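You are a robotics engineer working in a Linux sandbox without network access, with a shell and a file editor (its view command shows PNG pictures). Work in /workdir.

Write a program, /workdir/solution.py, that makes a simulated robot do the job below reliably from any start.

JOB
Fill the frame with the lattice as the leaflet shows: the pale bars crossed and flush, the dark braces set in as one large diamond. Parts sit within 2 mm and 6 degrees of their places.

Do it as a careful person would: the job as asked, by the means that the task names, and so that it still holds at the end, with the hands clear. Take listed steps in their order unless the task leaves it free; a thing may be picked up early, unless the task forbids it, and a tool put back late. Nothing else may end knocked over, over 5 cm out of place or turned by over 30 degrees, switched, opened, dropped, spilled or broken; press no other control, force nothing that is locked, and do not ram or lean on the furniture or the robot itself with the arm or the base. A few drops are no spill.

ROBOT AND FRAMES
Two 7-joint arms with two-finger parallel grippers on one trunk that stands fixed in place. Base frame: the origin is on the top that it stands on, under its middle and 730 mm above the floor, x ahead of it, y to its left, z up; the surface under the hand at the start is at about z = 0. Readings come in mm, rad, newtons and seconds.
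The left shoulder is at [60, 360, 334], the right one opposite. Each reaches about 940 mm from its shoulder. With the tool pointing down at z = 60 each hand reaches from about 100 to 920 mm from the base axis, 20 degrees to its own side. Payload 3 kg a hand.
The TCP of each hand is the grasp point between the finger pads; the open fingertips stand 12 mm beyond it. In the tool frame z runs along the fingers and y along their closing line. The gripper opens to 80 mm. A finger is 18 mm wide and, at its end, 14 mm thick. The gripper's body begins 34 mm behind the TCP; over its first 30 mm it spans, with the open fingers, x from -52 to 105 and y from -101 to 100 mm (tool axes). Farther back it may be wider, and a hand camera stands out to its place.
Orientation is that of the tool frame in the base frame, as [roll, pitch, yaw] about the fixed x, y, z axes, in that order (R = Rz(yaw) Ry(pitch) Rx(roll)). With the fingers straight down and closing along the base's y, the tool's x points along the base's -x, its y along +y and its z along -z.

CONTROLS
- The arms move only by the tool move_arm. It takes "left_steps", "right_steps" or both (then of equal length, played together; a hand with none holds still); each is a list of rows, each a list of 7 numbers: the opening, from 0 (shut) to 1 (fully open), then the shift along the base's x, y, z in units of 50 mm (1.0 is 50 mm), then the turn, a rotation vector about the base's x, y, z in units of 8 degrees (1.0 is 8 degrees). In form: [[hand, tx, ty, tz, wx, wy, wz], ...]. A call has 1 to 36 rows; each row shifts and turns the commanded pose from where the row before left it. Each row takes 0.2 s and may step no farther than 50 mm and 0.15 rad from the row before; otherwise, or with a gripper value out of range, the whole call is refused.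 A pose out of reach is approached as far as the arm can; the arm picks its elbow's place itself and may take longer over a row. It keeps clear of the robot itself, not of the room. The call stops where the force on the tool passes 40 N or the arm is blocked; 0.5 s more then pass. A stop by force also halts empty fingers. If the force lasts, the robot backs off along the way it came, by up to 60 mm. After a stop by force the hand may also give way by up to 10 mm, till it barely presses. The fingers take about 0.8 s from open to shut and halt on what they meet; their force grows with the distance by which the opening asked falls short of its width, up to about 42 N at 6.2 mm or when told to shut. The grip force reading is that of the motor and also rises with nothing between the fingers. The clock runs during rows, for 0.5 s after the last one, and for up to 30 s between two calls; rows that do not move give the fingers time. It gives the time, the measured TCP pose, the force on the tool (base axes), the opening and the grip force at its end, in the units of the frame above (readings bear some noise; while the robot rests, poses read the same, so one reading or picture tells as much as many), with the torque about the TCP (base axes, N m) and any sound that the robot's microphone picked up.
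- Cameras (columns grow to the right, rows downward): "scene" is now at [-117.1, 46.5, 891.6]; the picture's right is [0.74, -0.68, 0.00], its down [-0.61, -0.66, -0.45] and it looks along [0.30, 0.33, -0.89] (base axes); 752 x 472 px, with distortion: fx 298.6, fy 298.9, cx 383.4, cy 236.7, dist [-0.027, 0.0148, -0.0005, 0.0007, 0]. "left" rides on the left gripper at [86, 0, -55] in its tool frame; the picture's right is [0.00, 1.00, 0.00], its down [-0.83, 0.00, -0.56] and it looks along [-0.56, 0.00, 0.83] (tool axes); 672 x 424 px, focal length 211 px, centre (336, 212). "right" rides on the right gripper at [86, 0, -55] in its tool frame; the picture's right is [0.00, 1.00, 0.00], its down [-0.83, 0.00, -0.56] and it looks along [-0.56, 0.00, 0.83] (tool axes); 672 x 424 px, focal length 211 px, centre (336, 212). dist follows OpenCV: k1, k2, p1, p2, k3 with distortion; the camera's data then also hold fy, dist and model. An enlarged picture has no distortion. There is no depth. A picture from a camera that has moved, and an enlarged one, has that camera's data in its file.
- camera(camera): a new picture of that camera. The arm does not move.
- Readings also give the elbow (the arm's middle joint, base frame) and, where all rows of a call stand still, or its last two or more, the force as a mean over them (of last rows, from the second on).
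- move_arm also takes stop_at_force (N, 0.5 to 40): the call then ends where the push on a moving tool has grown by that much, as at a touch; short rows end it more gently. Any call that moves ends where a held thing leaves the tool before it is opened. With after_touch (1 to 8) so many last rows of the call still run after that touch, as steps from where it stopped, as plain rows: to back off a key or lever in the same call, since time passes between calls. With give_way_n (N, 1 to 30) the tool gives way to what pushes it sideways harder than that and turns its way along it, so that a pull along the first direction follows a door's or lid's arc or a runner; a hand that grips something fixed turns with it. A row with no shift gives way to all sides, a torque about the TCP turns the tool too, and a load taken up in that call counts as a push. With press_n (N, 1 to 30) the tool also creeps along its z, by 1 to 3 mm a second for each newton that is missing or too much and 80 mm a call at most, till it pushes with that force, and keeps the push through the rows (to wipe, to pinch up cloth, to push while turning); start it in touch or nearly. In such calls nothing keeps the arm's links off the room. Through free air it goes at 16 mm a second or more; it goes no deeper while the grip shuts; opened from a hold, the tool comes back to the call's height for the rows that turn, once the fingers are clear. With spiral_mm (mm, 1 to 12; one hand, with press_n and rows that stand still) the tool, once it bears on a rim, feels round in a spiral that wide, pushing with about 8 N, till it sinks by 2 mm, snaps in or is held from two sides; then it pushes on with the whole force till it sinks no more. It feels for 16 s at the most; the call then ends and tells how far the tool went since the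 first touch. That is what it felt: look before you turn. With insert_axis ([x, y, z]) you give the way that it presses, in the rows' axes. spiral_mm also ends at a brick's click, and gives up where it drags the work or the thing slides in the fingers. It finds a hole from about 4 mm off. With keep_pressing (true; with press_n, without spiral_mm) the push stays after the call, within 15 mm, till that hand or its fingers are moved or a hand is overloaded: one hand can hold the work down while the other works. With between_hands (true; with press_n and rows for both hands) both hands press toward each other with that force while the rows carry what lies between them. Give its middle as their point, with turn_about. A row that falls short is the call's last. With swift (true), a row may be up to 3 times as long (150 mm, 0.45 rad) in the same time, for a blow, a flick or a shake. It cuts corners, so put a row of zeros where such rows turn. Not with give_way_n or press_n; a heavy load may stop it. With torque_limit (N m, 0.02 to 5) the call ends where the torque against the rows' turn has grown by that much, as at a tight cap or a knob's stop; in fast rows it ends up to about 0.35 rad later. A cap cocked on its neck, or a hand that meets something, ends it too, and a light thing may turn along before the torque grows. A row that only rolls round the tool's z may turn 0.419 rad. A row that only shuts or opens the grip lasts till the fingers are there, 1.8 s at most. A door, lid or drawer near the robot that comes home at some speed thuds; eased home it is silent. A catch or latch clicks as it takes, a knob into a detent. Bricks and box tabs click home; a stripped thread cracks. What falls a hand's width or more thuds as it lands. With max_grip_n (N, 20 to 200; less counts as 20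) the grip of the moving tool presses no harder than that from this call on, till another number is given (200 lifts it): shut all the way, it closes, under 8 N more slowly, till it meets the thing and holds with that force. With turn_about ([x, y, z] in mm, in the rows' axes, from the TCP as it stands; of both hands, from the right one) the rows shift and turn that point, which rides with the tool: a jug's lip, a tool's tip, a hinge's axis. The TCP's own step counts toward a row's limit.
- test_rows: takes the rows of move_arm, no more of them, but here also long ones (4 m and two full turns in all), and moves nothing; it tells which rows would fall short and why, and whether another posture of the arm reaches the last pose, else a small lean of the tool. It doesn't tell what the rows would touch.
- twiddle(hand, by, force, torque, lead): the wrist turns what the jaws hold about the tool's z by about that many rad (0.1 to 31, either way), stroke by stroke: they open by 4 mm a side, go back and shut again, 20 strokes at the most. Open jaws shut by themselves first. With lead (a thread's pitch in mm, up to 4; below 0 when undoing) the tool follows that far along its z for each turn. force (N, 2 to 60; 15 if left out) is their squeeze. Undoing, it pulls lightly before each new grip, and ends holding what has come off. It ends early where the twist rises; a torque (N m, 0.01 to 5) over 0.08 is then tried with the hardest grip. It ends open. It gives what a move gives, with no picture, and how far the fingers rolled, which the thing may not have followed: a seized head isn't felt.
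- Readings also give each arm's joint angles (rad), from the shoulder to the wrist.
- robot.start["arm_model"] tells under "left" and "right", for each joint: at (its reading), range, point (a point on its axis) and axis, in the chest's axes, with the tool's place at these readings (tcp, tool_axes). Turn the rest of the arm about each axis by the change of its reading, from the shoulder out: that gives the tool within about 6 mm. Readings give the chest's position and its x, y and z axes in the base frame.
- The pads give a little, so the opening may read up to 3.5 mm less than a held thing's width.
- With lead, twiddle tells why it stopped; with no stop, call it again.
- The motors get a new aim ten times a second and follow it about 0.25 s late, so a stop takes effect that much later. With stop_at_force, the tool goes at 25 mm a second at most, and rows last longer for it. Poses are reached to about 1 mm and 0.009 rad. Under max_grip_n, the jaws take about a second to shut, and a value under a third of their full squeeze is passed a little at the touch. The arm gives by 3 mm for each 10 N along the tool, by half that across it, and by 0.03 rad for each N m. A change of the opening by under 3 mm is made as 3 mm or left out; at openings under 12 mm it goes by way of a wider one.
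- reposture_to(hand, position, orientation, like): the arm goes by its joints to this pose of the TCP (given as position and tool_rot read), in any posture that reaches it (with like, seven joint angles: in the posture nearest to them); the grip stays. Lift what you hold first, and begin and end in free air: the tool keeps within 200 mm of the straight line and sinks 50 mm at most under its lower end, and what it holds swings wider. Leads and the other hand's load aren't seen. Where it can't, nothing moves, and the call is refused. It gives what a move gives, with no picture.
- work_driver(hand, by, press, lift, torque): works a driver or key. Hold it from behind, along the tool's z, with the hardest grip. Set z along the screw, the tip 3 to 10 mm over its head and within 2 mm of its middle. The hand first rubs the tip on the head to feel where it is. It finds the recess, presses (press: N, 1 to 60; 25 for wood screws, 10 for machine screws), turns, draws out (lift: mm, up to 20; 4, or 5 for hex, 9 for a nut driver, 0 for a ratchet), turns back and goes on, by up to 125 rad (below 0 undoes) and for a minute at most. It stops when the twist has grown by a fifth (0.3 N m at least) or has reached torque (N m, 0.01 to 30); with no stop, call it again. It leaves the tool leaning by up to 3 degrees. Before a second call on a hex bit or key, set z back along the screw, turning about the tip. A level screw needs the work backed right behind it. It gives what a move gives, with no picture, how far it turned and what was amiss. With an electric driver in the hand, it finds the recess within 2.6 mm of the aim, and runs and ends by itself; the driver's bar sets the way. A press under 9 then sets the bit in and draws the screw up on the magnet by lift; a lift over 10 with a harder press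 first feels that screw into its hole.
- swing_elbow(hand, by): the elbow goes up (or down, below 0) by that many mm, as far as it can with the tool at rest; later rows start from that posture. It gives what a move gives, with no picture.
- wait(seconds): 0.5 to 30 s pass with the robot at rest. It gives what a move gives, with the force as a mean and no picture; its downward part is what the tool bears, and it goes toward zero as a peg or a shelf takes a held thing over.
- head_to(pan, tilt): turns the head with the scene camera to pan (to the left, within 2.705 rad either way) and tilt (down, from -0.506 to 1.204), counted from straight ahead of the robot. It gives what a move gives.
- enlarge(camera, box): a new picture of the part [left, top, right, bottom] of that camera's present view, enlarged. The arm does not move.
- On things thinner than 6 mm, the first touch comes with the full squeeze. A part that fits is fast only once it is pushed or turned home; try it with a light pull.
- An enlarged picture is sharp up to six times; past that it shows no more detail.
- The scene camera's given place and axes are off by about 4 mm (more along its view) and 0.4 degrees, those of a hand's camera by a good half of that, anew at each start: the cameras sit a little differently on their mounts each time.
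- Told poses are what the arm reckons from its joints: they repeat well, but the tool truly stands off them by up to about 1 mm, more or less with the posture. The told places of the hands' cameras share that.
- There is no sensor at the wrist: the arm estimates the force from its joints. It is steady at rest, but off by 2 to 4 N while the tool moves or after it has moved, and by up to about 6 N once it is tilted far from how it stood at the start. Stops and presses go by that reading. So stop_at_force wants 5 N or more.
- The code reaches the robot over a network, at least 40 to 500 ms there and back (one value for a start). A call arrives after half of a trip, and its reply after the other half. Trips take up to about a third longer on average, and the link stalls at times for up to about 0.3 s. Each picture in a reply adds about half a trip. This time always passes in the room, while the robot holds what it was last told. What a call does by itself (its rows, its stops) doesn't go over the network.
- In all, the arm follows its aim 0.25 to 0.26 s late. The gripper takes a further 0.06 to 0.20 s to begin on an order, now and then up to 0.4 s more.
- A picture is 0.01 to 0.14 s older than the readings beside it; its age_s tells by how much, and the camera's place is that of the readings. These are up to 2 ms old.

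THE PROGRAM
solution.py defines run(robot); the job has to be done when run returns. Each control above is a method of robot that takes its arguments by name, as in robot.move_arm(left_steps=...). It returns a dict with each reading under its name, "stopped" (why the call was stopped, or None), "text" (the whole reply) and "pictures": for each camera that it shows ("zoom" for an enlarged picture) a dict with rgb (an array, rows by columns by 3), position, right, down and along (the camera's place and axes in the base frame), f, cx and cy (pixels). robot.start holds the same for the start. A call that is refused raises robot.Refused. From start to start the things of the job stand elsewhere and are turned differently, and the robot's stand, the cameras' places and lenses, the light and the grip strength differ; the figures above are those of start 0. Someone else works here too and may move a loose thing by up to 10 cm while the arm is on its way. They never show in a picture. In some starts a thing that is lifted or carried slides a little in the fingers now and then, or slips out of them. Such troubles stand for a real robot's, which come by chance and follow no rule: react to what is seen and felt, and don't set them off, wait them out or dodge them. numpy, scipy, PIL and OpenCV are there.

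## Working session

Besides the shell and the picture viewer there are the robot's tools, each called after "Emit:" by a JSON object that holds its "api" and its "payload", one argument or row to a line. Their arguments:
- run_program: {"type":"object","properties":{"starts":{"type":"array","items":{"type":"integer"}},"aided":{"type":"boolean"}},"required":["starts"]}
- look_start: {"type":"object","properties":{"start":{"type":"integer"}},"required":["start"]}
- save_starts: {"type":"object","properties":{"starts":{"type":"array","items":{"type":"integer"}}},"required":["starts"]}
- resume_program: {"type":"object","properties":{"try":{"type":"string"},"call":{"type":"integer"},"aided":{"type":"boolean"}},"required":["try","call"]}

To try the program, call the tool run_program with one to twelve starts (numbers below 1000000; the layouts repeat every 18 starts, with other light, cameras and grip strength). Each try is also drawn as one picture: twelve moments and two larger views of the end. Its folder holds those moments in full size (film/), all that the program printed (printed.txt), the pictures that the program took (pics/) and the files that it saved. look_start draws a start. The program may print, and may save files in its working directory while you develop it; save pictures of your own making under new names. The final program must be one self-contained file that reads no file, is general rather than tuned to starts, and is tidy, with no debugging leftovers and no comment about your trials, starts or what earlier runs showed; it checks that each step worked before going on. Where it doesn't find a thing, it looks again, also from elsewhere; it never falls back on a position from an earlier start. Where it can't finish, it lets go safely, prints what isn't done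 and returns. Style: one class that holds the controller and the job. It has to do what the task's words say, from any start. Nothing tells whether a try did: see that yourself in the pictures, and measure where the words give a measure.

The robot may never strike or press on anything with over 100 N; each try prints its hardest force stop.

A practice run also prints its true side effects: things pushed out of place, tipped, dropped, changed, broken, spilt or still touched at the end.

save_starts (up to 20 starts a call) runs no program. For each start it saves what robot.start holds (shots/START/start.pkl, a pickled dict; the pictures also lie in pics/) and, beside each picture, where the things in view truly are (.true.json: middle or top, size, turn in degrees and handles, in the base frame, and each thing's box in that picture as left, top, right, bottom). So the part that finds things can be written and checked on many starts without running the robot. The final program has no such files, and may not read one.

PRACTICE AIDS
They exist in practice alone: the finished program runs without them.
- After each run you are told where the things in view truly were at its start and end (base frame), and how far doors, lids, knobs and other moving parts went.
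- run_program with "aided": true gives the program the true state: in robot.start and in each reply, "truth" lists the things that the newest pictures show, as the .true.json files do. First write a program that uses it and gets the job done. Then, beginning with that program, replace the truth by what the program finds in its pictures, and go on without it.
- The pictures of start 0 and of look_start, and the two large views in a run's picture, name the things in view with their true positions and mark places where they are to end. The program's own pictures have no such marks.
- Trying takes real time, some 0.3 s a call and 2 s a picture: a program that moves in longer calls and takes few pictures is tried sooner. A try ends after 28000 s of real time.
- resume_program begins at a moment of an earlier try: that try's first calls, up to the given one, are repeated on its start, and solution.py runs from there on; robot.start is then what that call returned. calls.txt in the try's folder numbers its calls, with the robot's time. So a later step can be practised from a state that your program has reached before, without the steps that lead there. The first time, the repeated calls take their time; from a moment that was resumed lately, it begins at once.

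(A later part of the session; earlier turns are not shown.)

```bash
cd /workdir; ls; ls src dev; wc -l src/*.py; cat src/00_head.py src/10_kin.py src/20_motion.py
```

```text
__pycache__
dev
main.py
pics
runs
shots
solution.py
src
start0
dev:
base.py
build.sh
e1.py
e2.py
e3.py
e4.py
e5.py
e6.py
e7.py
e8.py
h_collect.py
ho.py
kin.py
last.sh
lib.py
mont.py
t_survey.py

src:
00_head.py
10_kin.py
20_motion.py
30_view.py
40_fit.py
45_parts.py
50_map.py
99_tail.py
  114 src/00_head.py
   69 src/10_kin.py
   94 src/20_motion.py
   49 src/30_view.py
  102 src/40_fit.py
  217 src/45_parts.py
   35 src/50_map.py
    3 src/99_tail.py
  683 total
"""Fill the lattice frame: three bars, three bars across them, then the diamond of eight braces.

Lengths are in mm and angles in degrees; a pose is a 4 x 4 matrix in the base frame.
A part's own axes are x along it, y through its thickness and z up when it stands on its edge.
"""
import itertools
import math
from types import SimpleNamespace

import cv2
import numpy as np
from scipy import ndimage
from scipy.spatial import ConvexHull
from scipy.spatial.transform import Rotation

HANDS = ("left", "right")

# The kit.
LENGTH = {"bar": 191.0, "brace": 57.0}
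THICK, TALL, CHAMFER = 5.0, 16.0, 0.8
PITCH = 46.25
INNER, OUTER = 90.0, 106.0
BOARD_Z, RAIL_Z, FLOOR_Z, TOP_Z = 11.0, 16.0, 14.0, 30.0
# The board and what is fixed on it, as seen from the frame's middle: x from, x to, y from, y to, top.
BOARD = (-143, 167, -390, 390, BOARD_Z)
FITTINGS = [(-107, 131, 191, 209, RAIL_Z), (-107, 131, 331, 349, RAIL_Z), (-95, 112, -214, -190, RAIL_Z),
            (-95, 112, -322, -298, RAIL_Z), (-119, 119, -69, 69, RAIL_Z), (-69, 69, -119, 119, RAIL_Z),
            (-140, -119, -69, 69, BOARD_Z)]
BENCH_HALF = 545.0  # farther to the side than this, the bench belongs to other kits
LEAFLET_SLOPE, LEAFLET_Z = 2.05, 270.0
MAP_CORNER, MAP_SIZE = np.array([-100.0, -1100.0]), (1100, 2200)

# The hand.
FULL_GAP, TIP, PAD_HALF = 80.0, 12.0, 9.0
DOWN = np.diag([-1.0, 1.0, -1.0, 1.0])
CAMERA = np.array([[0.0, -0.8275, -0.5616, 86.0], [1.0, 0.0, 0.0, 0.0],
                   [0.0, -0.5616, 0.8275, -55.0], [0.0, 0.0, 0.0, 1.0]])
SAFE_Z = 380.0


def shift(x=0.0, y=0.0, z=0.0):
    pose = np.eye(4)
    pose[:3, 3] = x, y, z
    return pose


def screw(six):
    """The pose with this shift and rotation vector."""
    pose = shift(*six[:3])
    pose[:3, :3] = cv2.Rodrigues(np.radians(np.array(six[3:], float)))[0]
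    return pose


def unscrew(pose):
    return np.r_[pose[:3, 3], Rotation.from_matrix(pose[:3, :3]).as_rotvec(degrees=True)]


def turn(x=0.0, y=0.0, z=0.0):
    return screw((0, 0, 0, x, y, z))


def carry(pose, points):
    """Points taken along by one pose or by each of several."""
    return points @ np.swapaxes(pose[..., :3, :3], -1, -2) + pose[..., None, :3, 3]


def grid(*axes):
    return np.array(list(itertools.product(*axes)), float)


def wrap(angle, period=360.0):
    return (angle + period / 2) % period - period / 2


def heading(vector):
    return math.degrees(math.atan2(vector[1], vector[0]))


inverse = np.linalg.inv
length = np.linalg.norm


class LatticeJob:
    """The controller of both arms, and the job."""

    def __init__(self, robot):
        self.robot = robot
        self.state = dict(robot.start)
        self.arms = {hand: self.arm_model(hand) for hand in HANDS}
        self.aim = {hand: self.tool(hand) for hand in HANDS}
        self.gap = {hand: FULL_GAP for hand in HANDS}
        self.mount = {hand: np.eye(4) for hand in HANDS}
        self.held = {hand: None for hand in HANDS}
        self.parked = {hand: False for hand in HANDS}
        self.frame = None
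        self.places = self.leaflet()
        self.tint = {}
        self.parts = []
        self.leaflet_foot = None
        self.ground = self.foreign = None

    @staticmethod
    def leaflet():
        """The parts' places in the frame, numbered by the leaflet's steps."""
        def place(step, kind, x, y, yaw, flip=0):
            pose = shift(x * PITCH, y * PITCH, FLOOR_Z + TALL / 2) @ turn(z=yaw) @ turn(x=flip)
            return SimpleNamespace(step=step, kind=kind, pose=pose, done=False)

        places = [place(2, "bar", k, 0, 90) for k in (0, 1, -1)] + [place(3, "bar", 0, k, 0, 180) for k in (0, 1, -1)]
        for step, side in ((4, 1), (5, -1)):
            places += [place(step, "brace", x, y * side, -math.copysign(45, x * side))
                       for x, y in ((1.5, 0.5), (0.5, 1.5), (-0.5, 1.5), (-1.5, 0.5))]
        return places

    # ---------------------------------------------------------------- kinematics

    def arm_model(self, hand):
        model = self.robot.start["arm_model"][hand]
        chest = np.array(self.state["chest position"], float)
        axes = np.array(model["axis"], float)
        axes /= length(axes, axis=1, keepdims=True)
        tool = shift(*(chest + model["tcp"]))
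        tool[:3, :3] = Rotation.from_matrix(np.array(model["tool_axes"]).T).as_matrix()
        low, high = np.array(model["range"], float).T
        low[3] = max(low[3], 0.62)  # the elbow stays bent
        arm = SimpleNamespace(at=np.array(model["at"], float), low=low, high=high, axes=axes, tool=tool,
                              points=chest + np.array(model["point"], float),
                              cross=np.array([np.cross(np.eye(3), axis) for axis in axes]))
        arm.base = arm.points[0, :2]
        arm.ready = np.array([0.0, 0.3, 0.0, 2.1, 0.0, 0.74, (low[6] + high[6]) / 2])
        arm.mid_twist = heading(-self.forward(arm, arm.ready[None])[0][0, :3, 0])
        return arm

    @staticmethod
    def forward(arm, joints):
        """Tool poses, with the joints' points and axes, for rows of joint angles."""
        chain = np.tile(np.eye(4), (len(joints), 1, 1))
        points, axes = np.empty((2, len(joints), 7, 3))
        for i, cross in enumerate(arm.cross):
            points[:, i] = chain[:, :3, :3] @ arm.points[i] + chain[:, :3, 3]
            axes[:, i] = chain[:, :3, :3] @ arm.axes[i]
            angle = (joints[:, i] - arm.at[i])[:, None, None]
            chain[:, :3, :3] = chain[:, :3, :3] @ (np.eye(3) + np.sin(angle) * cross + (1 - np.cos(angle)) * (cross @ cross))
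            chain[:, :3, 3] = points[:, i] - chain[:, :3, :3] @ arm.points[i]
        return chain @ arm.tool, points, axes

    def posture(self, hand, poses):
        """Elbow-up joint angles for tool poses, and their strain: infinite where a pose is out of reach."""
        arm, poses = self.arms[hand], np.reshape(poses, (-1, 4, 4))
        polar = self.to_polar(hand, poses)
        joints = np.tile(arm.ready, (len(poses), 1))
        joints[:, 0] = np.radians(polar[:, 0]) * np.sign(arm.axes[0, 2])
        joints[:, 6] -= np.radians(polar[:, 3]) * np.sign(arm.axes[6] @ arm.tool[:3, 2])
        ease = np.array([1.0, 1.0, 0.05, 1.0, 1.0, 1.0, 1.0])
        for _ in range(16):
            joints = np.clip(joints, arm.low + 0.06, arm.high - 0.06)
            tool, points, axes = self.forward(arm, joints)
            spin = Rotation.from_matrix(poses[:, :3, :3] @ tool[:, :3, :3].transpose(0, 2, 1)).as_rotvec()
            error = np.c_[(poses[:, :3, 3] - tool[:, :3, 3]) / 300, spin]
            slope = np.concatenate([np.cross(axes, tool[:, None, :3, 3] - points) / 300, axes], axis=2)
            eased = slope * ease[:, None]
            step = (eased @ np.linalg.solve(slope.transpose(0, 2, 1) @ eased + 2e-3 * np.eye(6), error[..., None]))[..., 0]
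            joints = joints + step * np.minimum(1.0, 0.5 / (np.abs(step).max(axis=1, keepdims=True) + 1e-9))
        margin = np.minimum(joints - arm.low, arm.high - joints)
        strain = np.exp(-margin / 0.15).sum(axis=1) + 0.2 * joints[:, 2] ** 2 + 0.1 * joints[:, 4] ** 2
        return joints, np.where((length(error, axis=1) < 1e-3) & (np.abs(joints[:, 2]) < 0.7), strain, np.inf)

    def to_polar(self, hand, poses):
        """Poses as bearing, radius and height about the arm's base, twist from the wrist's middle, and lean."""
        arm = self.arms[hand]
        x, y = (poses[:, :2, 3] - arm.base).T
        bearing = np.degrees(np.arctan2(y, x))
        qx, qy, qz, qw = Rotation.from_matrix((poses @ DOWN)[:, :3, :3]).as_quat().T
        yaw = 2 * np.arctan2(qz, qw)
        lean = Rotation.from_rotvec(np.outer(-yaw, [0, 0, 1])) * Rotation.from_quat(np.c_[qx, qy, qz, qw])
        twist = wrap(np.degrees(yaw) - bearing - arm.mid_twist)
        return np.c_[bearing, np.hypot(x, y), poses[:, 2, 3], twist, lean.as_rotvec(degrees=True)[:, :2]]

    def from_polar(self, hand, bearing, radius, height, twist, lean_x=0.0, lean_y=0.0):
        arm = self.arms[hand]
        return (shift(*arm.base, height) @ turn(z=bearing) @ shift(radius) @ turn(z=twist + arm.mid_twist)
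                @ turn(lean_x, lean_y) @ DOWN)

    # -------------------------------------------------------------------- motion

    def tool(self, hand):
        pose = shift(*self.state[hand + "_position"])
        pose[:3, :3] = Rotation.from_euler("xyz", self.state[hand + "_tool_rot"]).as_matrix()
        return pose

    def rows(self, hand, poses, step=math.inf, swing=math.inf):
        """Rows that lead from the commanded pose through these poses, none longer than step and swing."""
        rows, last = [], self.aim[hand]
        for pose in poses:
            way, spin = pose[:3, 3] - last[:3, 3], unscrew(pose @ inverse(last))[3:]
            count = max(1, math.ceil(max(length(way) / step, length(spin) / swing)))
            rows += [[self.gap[hand] / FULL_GAP, *(way / count / 50).tolist(), *(spin / count / 8).tolist()]] * count
            last = pose
        return rows

    def move(self, hand, poses, step=48.0, **options):
        """Go through the poses; False where the arm was stopped or fell short."""
        rows = self.rows(hand, poses, step, 8.4)
        self.parked[hand] = False
        for first in range(0, len(rows), 36):
            self.state.update(self.robot.move_arm(**{hand + "_steps": rows[first:first + 36]}, **options))
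            if self.state["stopped"]:
                break
        miss = unscrew(inverse(poses[-1]) @ self.tool(hand))
        arrived = not self.state["stopped"] and length(miss[:3]) < 8 and length(miss[3:]) < 4
        self.aim[hand] = poses[-1] if arrived else self.tool(hand)
        return arrived

    def can_follow(self, hand, poses):
        """Ask the arm whether it gets through these poses from its present posture."""
        picked = [poses[i] for i in np.unique(np.linspace(0, len(poses) - 1, 30).round().astype(int))]
        try:
            return "fall short" not in self.robot.test_rows(**{hand + "_steps": self.rows(hand, picked)})["text"]
        except self.robot.Refused:
            return False

    def set_gap(self, hand, gap):
        """Open or shut the fingers; returns the gap that they come to."""
        self.gap[hand] = gap
        self.state.update(self.robot.move_arm(**{hand + "_steps": [[gap / FULL_GAP] + [0.0] * 6] * 2}))
        return self.state[hand + "_finger_gap"]

    def reposture(self, hand, pose):
        """Go by the joints, high above the bench, into the plain elbow-up posture."""
        joints = self.posture(hand, pose)[0][0]
        try:
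            self.state.update(self.robot.reposture_to(
                hand=hand, position=pose[:3, 3].tolist(), like=joints.tolist(),
                orientation=Rotation.from_matrix(pose[:3, :3]).as_euler("xyz").tolist()))
        except self.robot.Refused:
            return False
        arrived = length(self.tool(hand)[:3, 3] - pose[:3, 3]) < 8
        self.aim[hand] = pose if arrived else self.tool(hand)
        return arrived

    def rise(self, hand):
        """Bring the hand up to the height where nothing stands, upright and at an easy radius."""
        bearing, radius, height, twist = self.to_polar(hand, self.aim[hand][None])[0, :4]
        high = self.from_polar(hand, bearing, np.clip(radius, 400, 680), SAFE_Z, np.clip(twist, -140, 140))
        return self.move(hand, self.route(hand, self.aim[hand], high))

    def park(self, hand):
        """Swing the arm out to its own side, out of the other one's way."""
        if not self.parked[hand]:
            self.rise(hand)
            rest = self.from_polar(hand, math.copysign(65, self.arms[hand].base[1]), 430, SAFE_Z, 0)
            self.parked[hand] = self.reposture(hand, rest) or self.move(hand, self.route(hand, self.aim[hand], rest))

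    def route(self, hand, start, goal):
        """Poses from start to goal round the arm's base, lifted over whatever stands between."""
        first, last = self.to_polar(hand, np.array([start, goal]))
        change = last - first
        way = length([math.radians(change[0]) * max(first[1], last[1]), change[1], change[2]])
        count = max(2, math.ceil(max(way / 44, length([change[0] + change[3], *change[4:]]) / 7.8)))
        poses = np.array([self.from_polar(hand, *(first + change * k / count)) for k in range(count + 1)])
        poses[:, 2, 3] += ndimage.maximum_filter1d(self.lift_needed(hand, poses), 3, mode="nearest")
        return [*poses, goal]

    def travel(self, hand, goal, alone=True):
        """Take the hand to a pose in free air, with the other arm parked unless both are at work."""
        if alone:
            self.park(HANDS[hand == "left"])
        way = self.route(hand, self.aim[hand], goal)
        if not self.can_follow(hand, way):
            bearing, radius, _, twist = self.to_polar(hand, goal[None])[0, :4]
            self.rise(hand)
            self.reposture(hand, self.from_polar(hand, bearing, np.clip(radius, 400, 600), SAFE_Z, np.clip(twist, -140, 140)))
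            way = self.route(hand, self.aim[hand], goal)
            if not self.can_follow(hand, way):
                return False
        return self.move(hand, way)
```

```bash
cd /workdir; cat src/30_view.py src/40_fit.py
```

```text
    # ------------------------------------------------------------------ pictures

    def photo(self, hand, box=None):
        """A picture of the hand's camera, or an enlarged one of this box."""
        reply = self.robot.camera(camera=hand) if box is None else self.robot.enlarge(camera=hand, box=box)
        return self.as_view(hand, reply["pictures"][hand if box is None else "zoom"], self.tool(hand))

    @staticmethod
    def as_view(hand, picture, tool):
        told = shift(*picture["position"])
        told[:3, :3] = Rotation.from_matrix(np.c_[picture["right"], picture["down"], picture["along"]]).as_matrix()
        return SimpleNamespace(hand=hand, told=told, tool=tool, f=picture["f"], rgb=np.float32(picture["rgb"]) + 4,
                               centre=np.array([picture["cx"], picture["cy"]]) - 0.5, likeness={})

    def eye(self, view):
        return view.told @ self.mount[view.hand]

    def project(self, view, points):
        local = carry(inverse(self.eye(view)), points)
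        return view.centre + view.f * local[..., :2] / np.maximum(local[..., 2:], 1.0)

    def homography(self, view, corner, scale=1.0):
        """The mapping into the view from a plan on the plane of the pose corner: columns along its x, rows along its y."""
        lens = np.array([[view.f, 0, view.centre[0]], [0, view.f, view.centre[1]], [0, 0, 1]])
        return lens @ (inverse(self.eye(view)) @ corner)[:3, [0, 1, 3]] @ np.diag([scale, scale, 1])

    def plan_view(self, view, image, corner, size, scale=1.0):
        mapping = self.homography(view, corner, scale)
        return cv2.warpPerspective(image, mapping, size, flags=cv2.INTER_LINEAR | cv2.WARP_INVERSE_MAP)

    @staticmethod
    def greenness(rgb):
        red, green, blue = cv2.split(cv2.GaussianBlur(rgb, (0, 0), 1.0))
        return np.minimum(2 * green - red - blue, 4 * (green - blue) + 0.3 * green) / (red + green + blue)

    def spot_frame(self, view):
        """The frame's rough pose, from its green floor; None where the view shows no such square."""
        corner, scale = shift(0, -900, FLOOR_Z + 4), 2.0
        green = self.plan_view(view, self.greenness(view.rgb), corner, (450, 900), scale) > 0.06
        green = cv2.morphologyEx(np.uint8(green), cv2.MORPH_OPEN, np.ones((3, 3), np.uint8))
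        green = cv2.morphologyEx(green, cv2.MORPH_CLOSE, np.ones((15, 15), np.uint8))
        squares = []
        for outline in cv2.findContours(green, cv2.RETR_EXTERNAL, cv2.CHAIN_APPROX_SIMPLE)[0]:
            middle, sides, angle = cv2.minAreaRect(outline)
            misfit = np.abs(np.array(sides) * scale - 2 * INNER + 6).max()
            if misfit < 22 and cv2.contourArea(outline) > 0.85 * sides[0] * sides[1]:
                squares.append((misfit, shift(middle[0] * scale, middle[1] * scale - 900) @ turn(z=wrap(angle, 90))))
        return min(squares, key=lambda square: square[0])[1] if squares else None

    # ------------------------------------------------------------- model fitting

    def trace(self, view, field, pose, points, along, inside, reach):
        """Find a model's edges in a picture: where field rises towards their inner side, within reach pixels.

        Gives the model points that met an edge, the edges' normals and places, and their steepness.
        """
        at, ahead, within = (self.project(view, carry(pose, p)) for p in (points, points + along, points + inside))
        normal = (ahead - at)[:, ::-1] * [1, -1]
        normal *= (np.sign(np.sum(normal * (within - at), axis=1)) / (length(normal, axis=1) + 1e-9))[:, None]
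        steps = np.arange(-reach - 2, reach + 2.1, 0.5)
        probes = np.float32(at[:, None] + steps[:, None] * normal[:, None])
        profile = cv2.remap(field, probes[..., 0], probes[..., 1], cv2.INTER_LINEAR, borderValue=math.nan)
        slope = ndimage.gaussian_filter1d(profile, 1.6, axis=1, order=1, mode="nearest") * 2
        seen = np.isfinite(slope).all(axis=1)
        slope = np.nan_to_num(slope)
        best = 4 + np.argmax((slope * (1 - 0.5 * (steps / (reach + 2)) ** 2))[:, 4:-4], axis=1)
        before, peak, after = (slope[np.arange(len(at)), best + k] for k in (-1, 0, 1))
        offset = steps[best] + np.clip(0.25 * (after - before) / np.maximum(2 * peak - before - after, 1e-6), -0.5, 0.5)
        place = np.sum(normal * at, axis=1) + offset
        return SimpleNamespace(view=view, points=points[seen], normal=normal[seen], place=place[seen], steep=peak[seen])

    @staticmethod
    def settle(state, spread, traces, in_camera, slack):
        """Adjust state, expected within spread of zero, till the model's edges lie on the traced ones.

        in_camera(state, view) is the model's pose in a camera. Also gives each edge point's miss in pixels.
        """
        def misses(trial):
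            local = [carry(in_camera(trial, t.view), t.points) for t in traces]
            return np.concatenate([np.sum((t.view.centre + t.view.f * p[:, :2] / p[:, 2:]) * t.normal, axis=1) - t.place
                                   for t, p in zip(traces, local)])

        trust = np.concatenate([t.trust for t in traces])
        miss = misses(state)
        slope = np.array([misses(state + nudge) - miss for nudge in np.eye(len(state)) * 0.01]).T * 100
        prior, step = np.diag(np.array(spread, float) ** -2), np.zeros(len(state))
        for width in slack * np.array([2.0, 1.0, 0.5, 0.3, 0.3]):
            weight = trust / (1 + ((miss + slope @ step) / width) ** 2) ** 2
            step = -np.linalg.solve(slope.T * weight @ slope + prior, slope.T @ (weight * miss) + prior @ state)
        return state + step, miss + slope @ step

    def floor_edges(self, view, frame):
        """Points on the outlines of the green floor that the view sees in each empty cell."""
        eye = (inverse(frame) @ self.eye(view))[:3, 3]
        points, along, inside = [], [], []
        for low, high in self.open_cells():
            thrown = [eye[:2] + (corner - eye[:2]) * (eye[2] - FLOOR_Z) / (eye[2] - TOP_Z + 0.4) for corner in (low, high)]
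            seen = np.maximum(low, thrown[0]), np.minimum(high, thrown[1])
            if (seen[1] - seen[0]).min() < 8:
                continue
            for axis, side in itertools.product((0, 1), (0, 1)):
                edge = np.zeros((max(2, int((seen[1] - seen[0])[1 - axis] / 3)), 3))
                edge[:, 1 - axis] = np.linspace(seen[0][1 - axis] + 3, seen[1][1 - axis] - 3, len(edge))
                edge[:, axis], edge[:, 2] = seen[side][axis], FLOOR_Z
                if seen[side][axis] == thrown[side][axis]:
                    edge = eye + (edge - eye) * (eye[2] - TOP_Z + 0.4) / (eye[2] - FLOOR_Z)
                points.append(edge)
                along.append(np.tile(np.eye(3)[1 - axis], (len(edge), 1)))
                inside.append(np.tile(np.eye(3)[axis] * (1 - 2 * side), (len(edge), 1)))
        return [np.concatenate(rows or [np.zeros((0, 3))]) for rows in (points, along, inside)]

    def open_cells(self):
        """The lower and upper corners of the cells between the bars that are in, without those that have a brace."""
        walls = [[-INNER - THICK / 2, INNER + THICK / 2] for _ in range(2)]
        for place in self.places:
            if place.done and place.kind == "bar":
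                across = int(abs(place.pose[0, 0]) > 0.5)
                walls[across].append(place.pose[across, 3])
        braces = [place.pose[:2, 3] for place in self.places if place.done and place.kind == "brace"]
        for xs, ys in itertools.product(*(itertools.pairwise(sorted(wall)) for wall in walls)):
            low, high = np.array([xs[0], ys[0]]) + THICK / 2, np.array([xs[1], ys[1]]) - THICK / 2
            if not any((low < brace).all() and (brace < high).all() for brace in braces):
                yield low, high

    def trace_floor(self, view, frame, reach):
        field = cv2.GaussianBlur(np.log(view.rgb[..., 1] / view.rgb[..., 0]), (0, 0), 0.8)
        found = self.trace(view, field, frame, *self.floor_edges(view, frame), reach)
        found.trust = np.clip(found.steep / 0.03 - 0.5, 0, 1)
        return found

    def fit_frame(self, view, frame, spread=(5, 5, 1.5, 0.3, 0.3, 2), reaches=(24, 12, 6, 3)):
        """The frame's pose as this view has it; None where its floor is not there."""
        state = np.zeros(6)
        for reach in reaches:
            found = self.trace_floor(view, frame @ screw(state), reach)
            if found.trust.sum() < 20:
                return None
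            state, miss = self.settle(state, spread, [found], lambda s, v: inverse(self.eye(v)) @ frame @ screw(s), reach)
        return frame @ screw(state) if np.sum(found.trust * (np.abs(miss) < 2.5)) > 0.35 * len(miss) else None

    def fit_mount(self, views):
        """Find how a hand's camera sits on its mount, from views of the frame with the wrist turned differently."""
        hand, frame, state = views[0].hand, self.frame, np.zeros(12)
        for reach in (20, 10, 5, 3):
            found = [self.trace_floor(view, frame @ screw(state[:6]), reach) for view in views]
            state, miss = self.settle(state, (8, 8, 0.05, 0.05, 0.05, 2, 2, 2, 5, 0.25, 0.25, 0.25), found,
                                      lambda s, v: inverse(v.told @ screw(s[6:])) @ frame @ screw(s[:6]), reach)
            self.mount[hand] = screw(state[6:])
        self.frame = frame @ shift(*state[:2]) @ turn(z=state[5])
        return state, miss
```

```bash
cd /workdir; cat src/45_parts.py src/50_map.py src/99_tail.py
```

```text
    # -------------------------------------------------------------- finding parts

    def region(self, view, pose, corners, margin=0):
        """The pixels that a convex body with these corners covers."""
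        mask = np.zeros(view.rgb.shape[:2], np.uint8)
        points = carry(pose, corners)
        if carry(inverse(self.eye(view)), points)[:, 2].min() > 5:
            hull = np.int32(cv2.convexHull(np.float32(self.project(view, points))).round())
            cv2.polylines(cv2.fillConvexPoly(mask, hull, 1), [hull], True, 1, 2 * margin + 1)
        return mask > 0

    def learn_tint(self, view):
        """Take the grey board, which is the bluest thing round the frame, as this camera's colour reference."""
        logs = np.log(cv2.GaussianBlur(view.rgb, (0, 0), 1.5))
        ring = [self.region(view, self.frame, grid((-130, 160), ys, [BOARD_Z])) for ys in ((-185, -130), (130, 170))]
        board = logs[ring[0] | ring[1]]
        blue = board[:, 2] - board[:, 0]
        self.tint[view.hand] = np.median(board[blue >= np.percentile(blue, 40)], axis=0)

    def colours(self, view, blur=0.8):
        """Redness, blueness and brightness of a picture, as logarithms relative to the board's."""
        red, green, blue = cv2.split(np.log(cv2.GaussianBlur(view.rgb, (0, 0), blur)) - self.tint[view.hand])
        return red - green, blue - green, green

    def likeness(self, view, kind):
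        """From 0 to 1, how much each pixel looks like a brace, or like the lit face of a bar."""
        if kind not in view.likeness:
            red, blue, bright = self.colours(view)
            if kind == "brace":
                score = np.minimum(20 * (red + blue) + 8 * red - 3 * bright - 4.4, 25 * (red - 0.12))
            else:
                score = np.minimum.reduce([20 * (bright - 0.27), 80 * (0.175 - red), 60 * (red - 0.02)])
            view.likeness[kind] = 0.5 + 0.5 * np.tanh(score / 2)
        return view.likeness[kind]

    @staticmethod
    def corners(kind):
        half, side, top = LENGTH[kind] / 2, THICK / 2, TALL / 2
        if kind == "bar":
            return grid((-half, half), (-side, side), (-top, top))
        return np.concatenate([np.r_[grid((1.4 * cut - half, half - 1.4 * cut), [0], (-z, z)),
                                     grid((side - half, half - side), (cut - side, side - cut), (-z, z))]
                               for z, cut in ((top - CHAMFER, 0), (top, CHAMFER))])

    def outline(self, view, kind, pose):
        """Points round a brace as the view sees it, or round a bar's upper face, with their edges' directions."""
        corners = self.corners(kind)
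        if kind == "bar":
            up = 1 if self.lies_flat(pose) else 2
            corners = (corners - np.sign(corners) * CHAMFER / 2)[corners[:, up] * pose[2, up] > 0]
        hull = cv2.convexHull(np.float32(self.project(view, carry(pose, corners))), returnPoints=False)[:, 0]
        points, along = [], []
        for start, end in zip(corners[hull], corners[np.roll(hull, 1)]):
            size = length(end - start)
            count = int(np.clip(size / 0.8, 1, max(6, size / 2.5)))
            points += [start + (end - start) * (k + 1) / (count + 1) for k in range(count)]
            along += [(end - start) / size] * count
        points = np.array(points)
        return points, np.array(along), (corners.mean(axis=0) - points) * 0.1

    def fit_part(self, kind, pose, views, spread, reaches=(6, 3, 1.5, 1), shown=None):
        """A part's pose refined in these views, and the share of its outline that they bear out.

        The reaches are in mm; shown(points) may leave out the points that fingers hide.
        """
        state, share = np.zeros(6), 0.0
        for reach in reaches:
            now, found = pose @ screw(state), []
            for view in views:
                scale = view.f / max(carry(inverse(self.eye(view)), now[None, :3, 3])[0, 2], 40.0)
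                edges = self.outline(view, kind, now)
                if shown is not None:
                    edges = [rows[shown(edges[0])] for rows in edges]
                seen = self.trace(view, self.likeness(view, kind), now, *edges, max(2, round(reach * scale)))
                seen.clear = np.clip(seen.steep / 0.06 - 0.5, 0, 1)
                seen.trust, seen.scale = seen.clear * 25 / len(edges[0]), np.full(len(seen.steep), scale)
                seen.trust[np.abs(seen.points[:, 0]) > LENGTH[kind] / 2 - 2] *= 3
                found += [seen] * (len(seen.points) > 8)
            if not found:
                return pose, 0.0
            clear, scale = (np.concatenate([getattr(seen, name) for seen in found]) for name in ("clear", "scale"))
            state, miss = self.settle(state, spread, found, lambda s, v: inverse(self.eye(v)) @ pose @ screw(s),
                                      max(3.0, reach * scale.mean()))
            share = np.mean(clear * np.exp(-(miss / (0.8 + 0.8 * scale)) ** 2))
        return pose @ screw(state), share

    @staticmethod
    def lies_flat(pose):
        return abs(pose[2, 1]) > abs(pose[2, 2])

    def resting(self, kind, line, flat):
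        """How a part comes to rest along the pose line, on its edge or flat: level, or leaning on a step."""
        foot = grid(np.linspace(-0.48, 0.48, 49) * LENGTH[kind], np.linspace(-7, 7, 7) if flat else (-0.1, 0.1), [0])
        line = shift(*line[:2, 3]) @ turn(z=heading(line[:2, 0]))
        foot[:, 2] = self.heights(self.ground, carry(line, foot if flat else foot * [1, 0, 0]))
        faces = ConvexHull(np.r_[foot, [[0, 0, -10]]]).equations
        faces = faces[faces[:, 2] > 0.1]
        *normal, offset = faces[np.argmin(-faces[:, 3] / faces[:, 2] - 0.01 * faces[:, 2])]
        lean = turn(y=heading([normal[2], normal[0]])) @ turn(x=-math.degrees(math.asin(normal[1])))
        return line @ shift(z=-offset / normal[2]) @ lean @ shift(z=(THICK if flat else TALL) / 2) @ turn(x=90 * flat)

    def fit_resting(self, kind, guess, views, asides, attitudes=(False, True)):
        """The resting pose near a guess that fits the views best, and its share."""
        views = [view for view in views if self.region(view, guess, self.corners(kind)).any()]
        line = shift(*guess[:2, 3]) @ turn(z=heading(guess[:2, 0]))
        fits = []
        for flat, aside in itertools.product(attitudes, asides):
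            start = self.resting(kind, line @ shift(y=aside), flat)
            pitch = 60 / LENGTH[kind] * (1 if abs(start[2, 0]) < 0.01 else 2)
            spread = (10, 0.7, 6, 3, 8, pitch) if flat else (10, 6, 0.7, 0.5, pitch, 8)
            fits.append(self.fit_part(kind, start, views, spread))
        return max(fits, key=lambda fit: fit[1])

    def notches_up(self, pose, views):
        """The bar's pose with z towards its notched edge."""
        flat = self.lies_flat(pose)
        up = pose if flat or pose[2, 2] > 0 else pose @ turn(x=180)
        along = (np.array([-PITCH, 0, PITCH])[:, None] + [-9, -7, -1.2, 0, 1.2, 7, 9]).ravel()

        def dip(view, y, z):
            at = np.float32(self.project(view, carry(up, grid(along, [y], [z]))))[None]
            bright = cv2.remap(self.colours(view)[2], at[..., 0], at[..., 1], cv2.INTER_LINEAR, borderValue=math.nan)
            bright = bright.reshape(3, 7)
            return bright[:, [0, 1, 5, 6]].mean(axis=1) - bright[:, 2:5].mean(axis=1)

        face = math.copysign(THICK / 2, up[2, 1])
        dips = np.concatenate([dip(view, face, 4.5) - dip(view, face, -4.5) if flat else dip(view, 0, TALL / 2) - 0.05
                               for view in views])
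        dips = dips[np.isfinite(dips)]
        return up if len(dips) == 0 or np.median(dips) > 0 else up @ turn(x=180)

    def telling(self, view, kind):
        """The pixels of a view that can tell of a loose part: not the leaflets, nor fittings or seated parts like it."""
        tall = cv2.warpPerspective(self.foreign, self.homography(view, shift(*MAP_CORNER)), view.rgb.shape[1::-1])
        clear = cv2.dilate(tall, np.ones((7, 7), np.uint8)) == 0
        if kind == "bar":
            rim = self.region(view, self.frame, grid((-OUTER, OUTER), (-OUTER, OUTER), [TOP_Z]))
            for x0, x1, y0, y1, top in FITTINGS:
                clear &= rim | ~self.region(view, self.frame, grid((x0, x1), (y0, y1), (BOARD_Z, top)), 2)
        for place in self.places:
            if place.done and place.kind == kind:
                clear &= ~self.region(view, self.frame @ place.pose, self.corners(kind), 2)
        return clear

    def evidence(self, views, masks, kind, corner, size, scale):
        """A plan of the bench: how well all views agree on this kind's colour, at the height where they agree best."""
        images = [cv2.blur(np.float32(np.dstack([self.likeness(view, kind) * mask, mask])), (2, 2))
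                  for view, mask in zip(views, masks)]
        best = np.zeros(size[::-1], np.float32)
        for height in (4, 9, 14, 20, 26, 34, 44):
            total = sum(self.plan_view(view, image, corner @ shift(z=height), size, scale)
                        for view, image in zip(views, images))
            best = np.maximum(best, total[..., 0] / np.maximum(total[..., 1], 1.5))
        return 0.6 * best + 0.4 * cv2.GaussianBlur(best, (0, 0), 2.0)

    @staticmethod
    def best_stripe(plan, stripe):
        """The middle, direction and fullness of the fullest stripe of this length in a plan."""
        side = int(math.hypot(*plan.shape)) + 2
        best = (0.0, None, None)
        for angle in np.arange(0, 180, 170 / stripe):
            spin = cv2.getRotationMatrix2D((plan.shape[1] / 2, plan.shape[0] / 2), angle, 1)
            spin[:, 2] += (side - np.array(plan.shape[::-1])) / 2
            _, fullness, _, at = cv2.minMaxLoc(cv2.blur(cv2.warpAffine(plan, spin, (side, side)), (stripe, 1)))
            if fullness > best[0]:
                best = (fullness, cv2.invertAffineTransform(spin) @ [*at, 1], angle)
        return best

    def find_parts(self, views, kind):
        """All loose parts of one kind that the views show."""
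        corner, size, scale = self.frame @ shift(-250, -500), (250, 500), 2.0
        masks = [self.telling(view, kind) for view in views]
        untried, found = np.ones(size[::-1], np.float32), []
        for _ in range(16):
            plan = self.evidence(views, masks, kind, corner, size, scale) * untried
            fullness, at, angle = self.best_stripe(plan, int(LENGTH[kind] / scale))
            if fullness < 0.3:
                break
            guess = corner @ shift(*at * scale, 15) @ turn(z=angle)
            pose, share = self.fit_resting(kind, guess, views, (0, -4, 4, -9, 9))
            pose, share = max((pose, share), self.fit_resting(kind, pose, views, (0, -1.5, 1.5), [self.lies_flat(pose)]),
                              key=lambda fit: fit[1])
            self.note(kind, fullness, unscrew(guess), pose, share)
            if share > 0.45 and not any(self.overlap(kind, pose, other.pose) for other in found):
                found.append(SimpleNamespace(kind=kind, share=share,
                                             pose=self.notches_up(pose, views) if kind == "bar" else pose))
                for view, mask in zip(views, masks):
                    mask &= ~self.region(view, pose, self.corners(kind), 2)
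            else:
                ends = carry(inverse(corner) @ guess, grid((-LENGTH[kind] / 2, LENGTH[kind] / 2), [0], [0]))[:, :2]
                cv2.line(untried, *np.int32(np.rint(ends / scale)).tolist(), 0, 4)
        wanted = sum(place.kind == kind and not place.done for place in self.places)
        return sorted(found, key=lambda part: -part.share)[:wanted]

    @staticmethod
    def overlap(kind, pose, other):
        """Whether two poses are findings of one and the same part."""
        offset = inverse(pose) @ other
        return abs(offset[0, 3]) < LENGTH[kind] * 0.6 and length(offset[1:3, 3]) < 8 and abs(offset[0, 0]) > 0.95

    def find_leaflets(self, views):
        """For each line across the bench, how far beyond the frame's middle the bare table ends."""
        corner, size = self.frame @ shift(BOARD[1] + 6, -700), (130, 1400)
        votes = np.zeros(size[::-1] + (2,), np.float32)
        for view in views:
            red, blue, _ = self.colours(view, 1.0)
            other = np.hypot(red - 0.22, blue + 0.28) > 0.1
            votes += self.plan_view(view, np.float32(np.dstack([other, np.ones_like(other)])), corner, size)
        taken = np.uint8(votes[..., 0] >= 0.5 * votes[..., 1])
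        taken = cv2.morphologyEx(taken, cv2.MORPH_CLOSE, np.ones((5, 5), np.uint8))
        taken = cv2.morphologyEx(taken, cv2.MORPH_OPEN, np.ones((41, 25), np.uint8), borderValue=0)
        foot = np.where(taken.any(axis=1), taken.argmax(axis=1), size[0])
        self.leaflet_foot = BOARD[1] + 6 + ndimage.minimum_filter1d(ndimage.median_filter(foot, 61), 15)

    def note(self, *values):
        pass

    # ------------------------------------------------------- what is in the way

    @staticmethod
    def heights(raster, points):
        cell = np.clip(np.rint(points[..., :2] - MAP_CORNER).astype(int), 0, np.array(MAP_SIZE) - 1)
        return raster[cell[..., 1], cell[..., 0]]

    @staticmethod
    def stamp(raster, points, top):
        """Raise a height map to top over the outline of these points."""
        hull = cv2.convexHull(np.int32(np.rint(points[:, :2] - MAP_CORNER)))
        x, y, width, height = cv2.boundingRect(hull)
        patch = raster[max(y, 0):y + height, max(x, 0):x + width]
        mask = cv2.fillConvexPoly(np.zeros(patch.shape, np.uint8), hull - [max(x, 0), max(y, 0)], 1)
        np.maximum(patch, mask * top, out=patch, casting="unsafe")

    def draw_ground(self):
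        """The height map of everything but the loose parts, at a pixel a millimetre."""
        y, x = np.mgrid[:MAP_SIZE[1], :MAP_SIZE[0]].astype(np.float32) + MAP_CORNER[::-1, None, None]
        into = inverse(self.frame)
        ahead, aside = (into[k, 0] * x + into[k, 1] * y + into[k, 3] for k in (0, 1))
        foot = self.leaflet_foot[np.clip(aside + 700, 0, len(self.leaflet_foot) - 1).astype(int)]
        ground = np.where(ahead >= foot, np.minimum((ahead - foot) * LEAFLET_SLOPE + 4, LEAFLET_Z), 0)
        ground[np.abs(aside) > BENCH_HALF] = LEAFLET_Z
        for arm in self.arms.values():
            ground[np.hypot(x - arm.base[0], y - arm.base[1]) < 78] = LEAFLET_Z
        self.foreign = np.uint8(ground > 0)
        for x0, x1, y0, y1, top in [BOARD, *FITTINGS, (-OUTER, OUTER, -OUTER, OUTER, TOP_Z)]:
            ground[(ahead >= x0) & (ahead <= x1) & (aside >= y0) & (aside <= y1)] = top
        ground[np.maximum(np.abs(ahead), np.abs(aside)) < INNER] = FLOOR_Z
        self.ground = np.float32(ground)
        for place in self.places:
            if place.done:
                self.stamp(self.ground, carry(self.frame @ place.pose, self.corners(place.kind)), TOP_Z)


def run(robot):
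    LatticeJob(robot).run()
```

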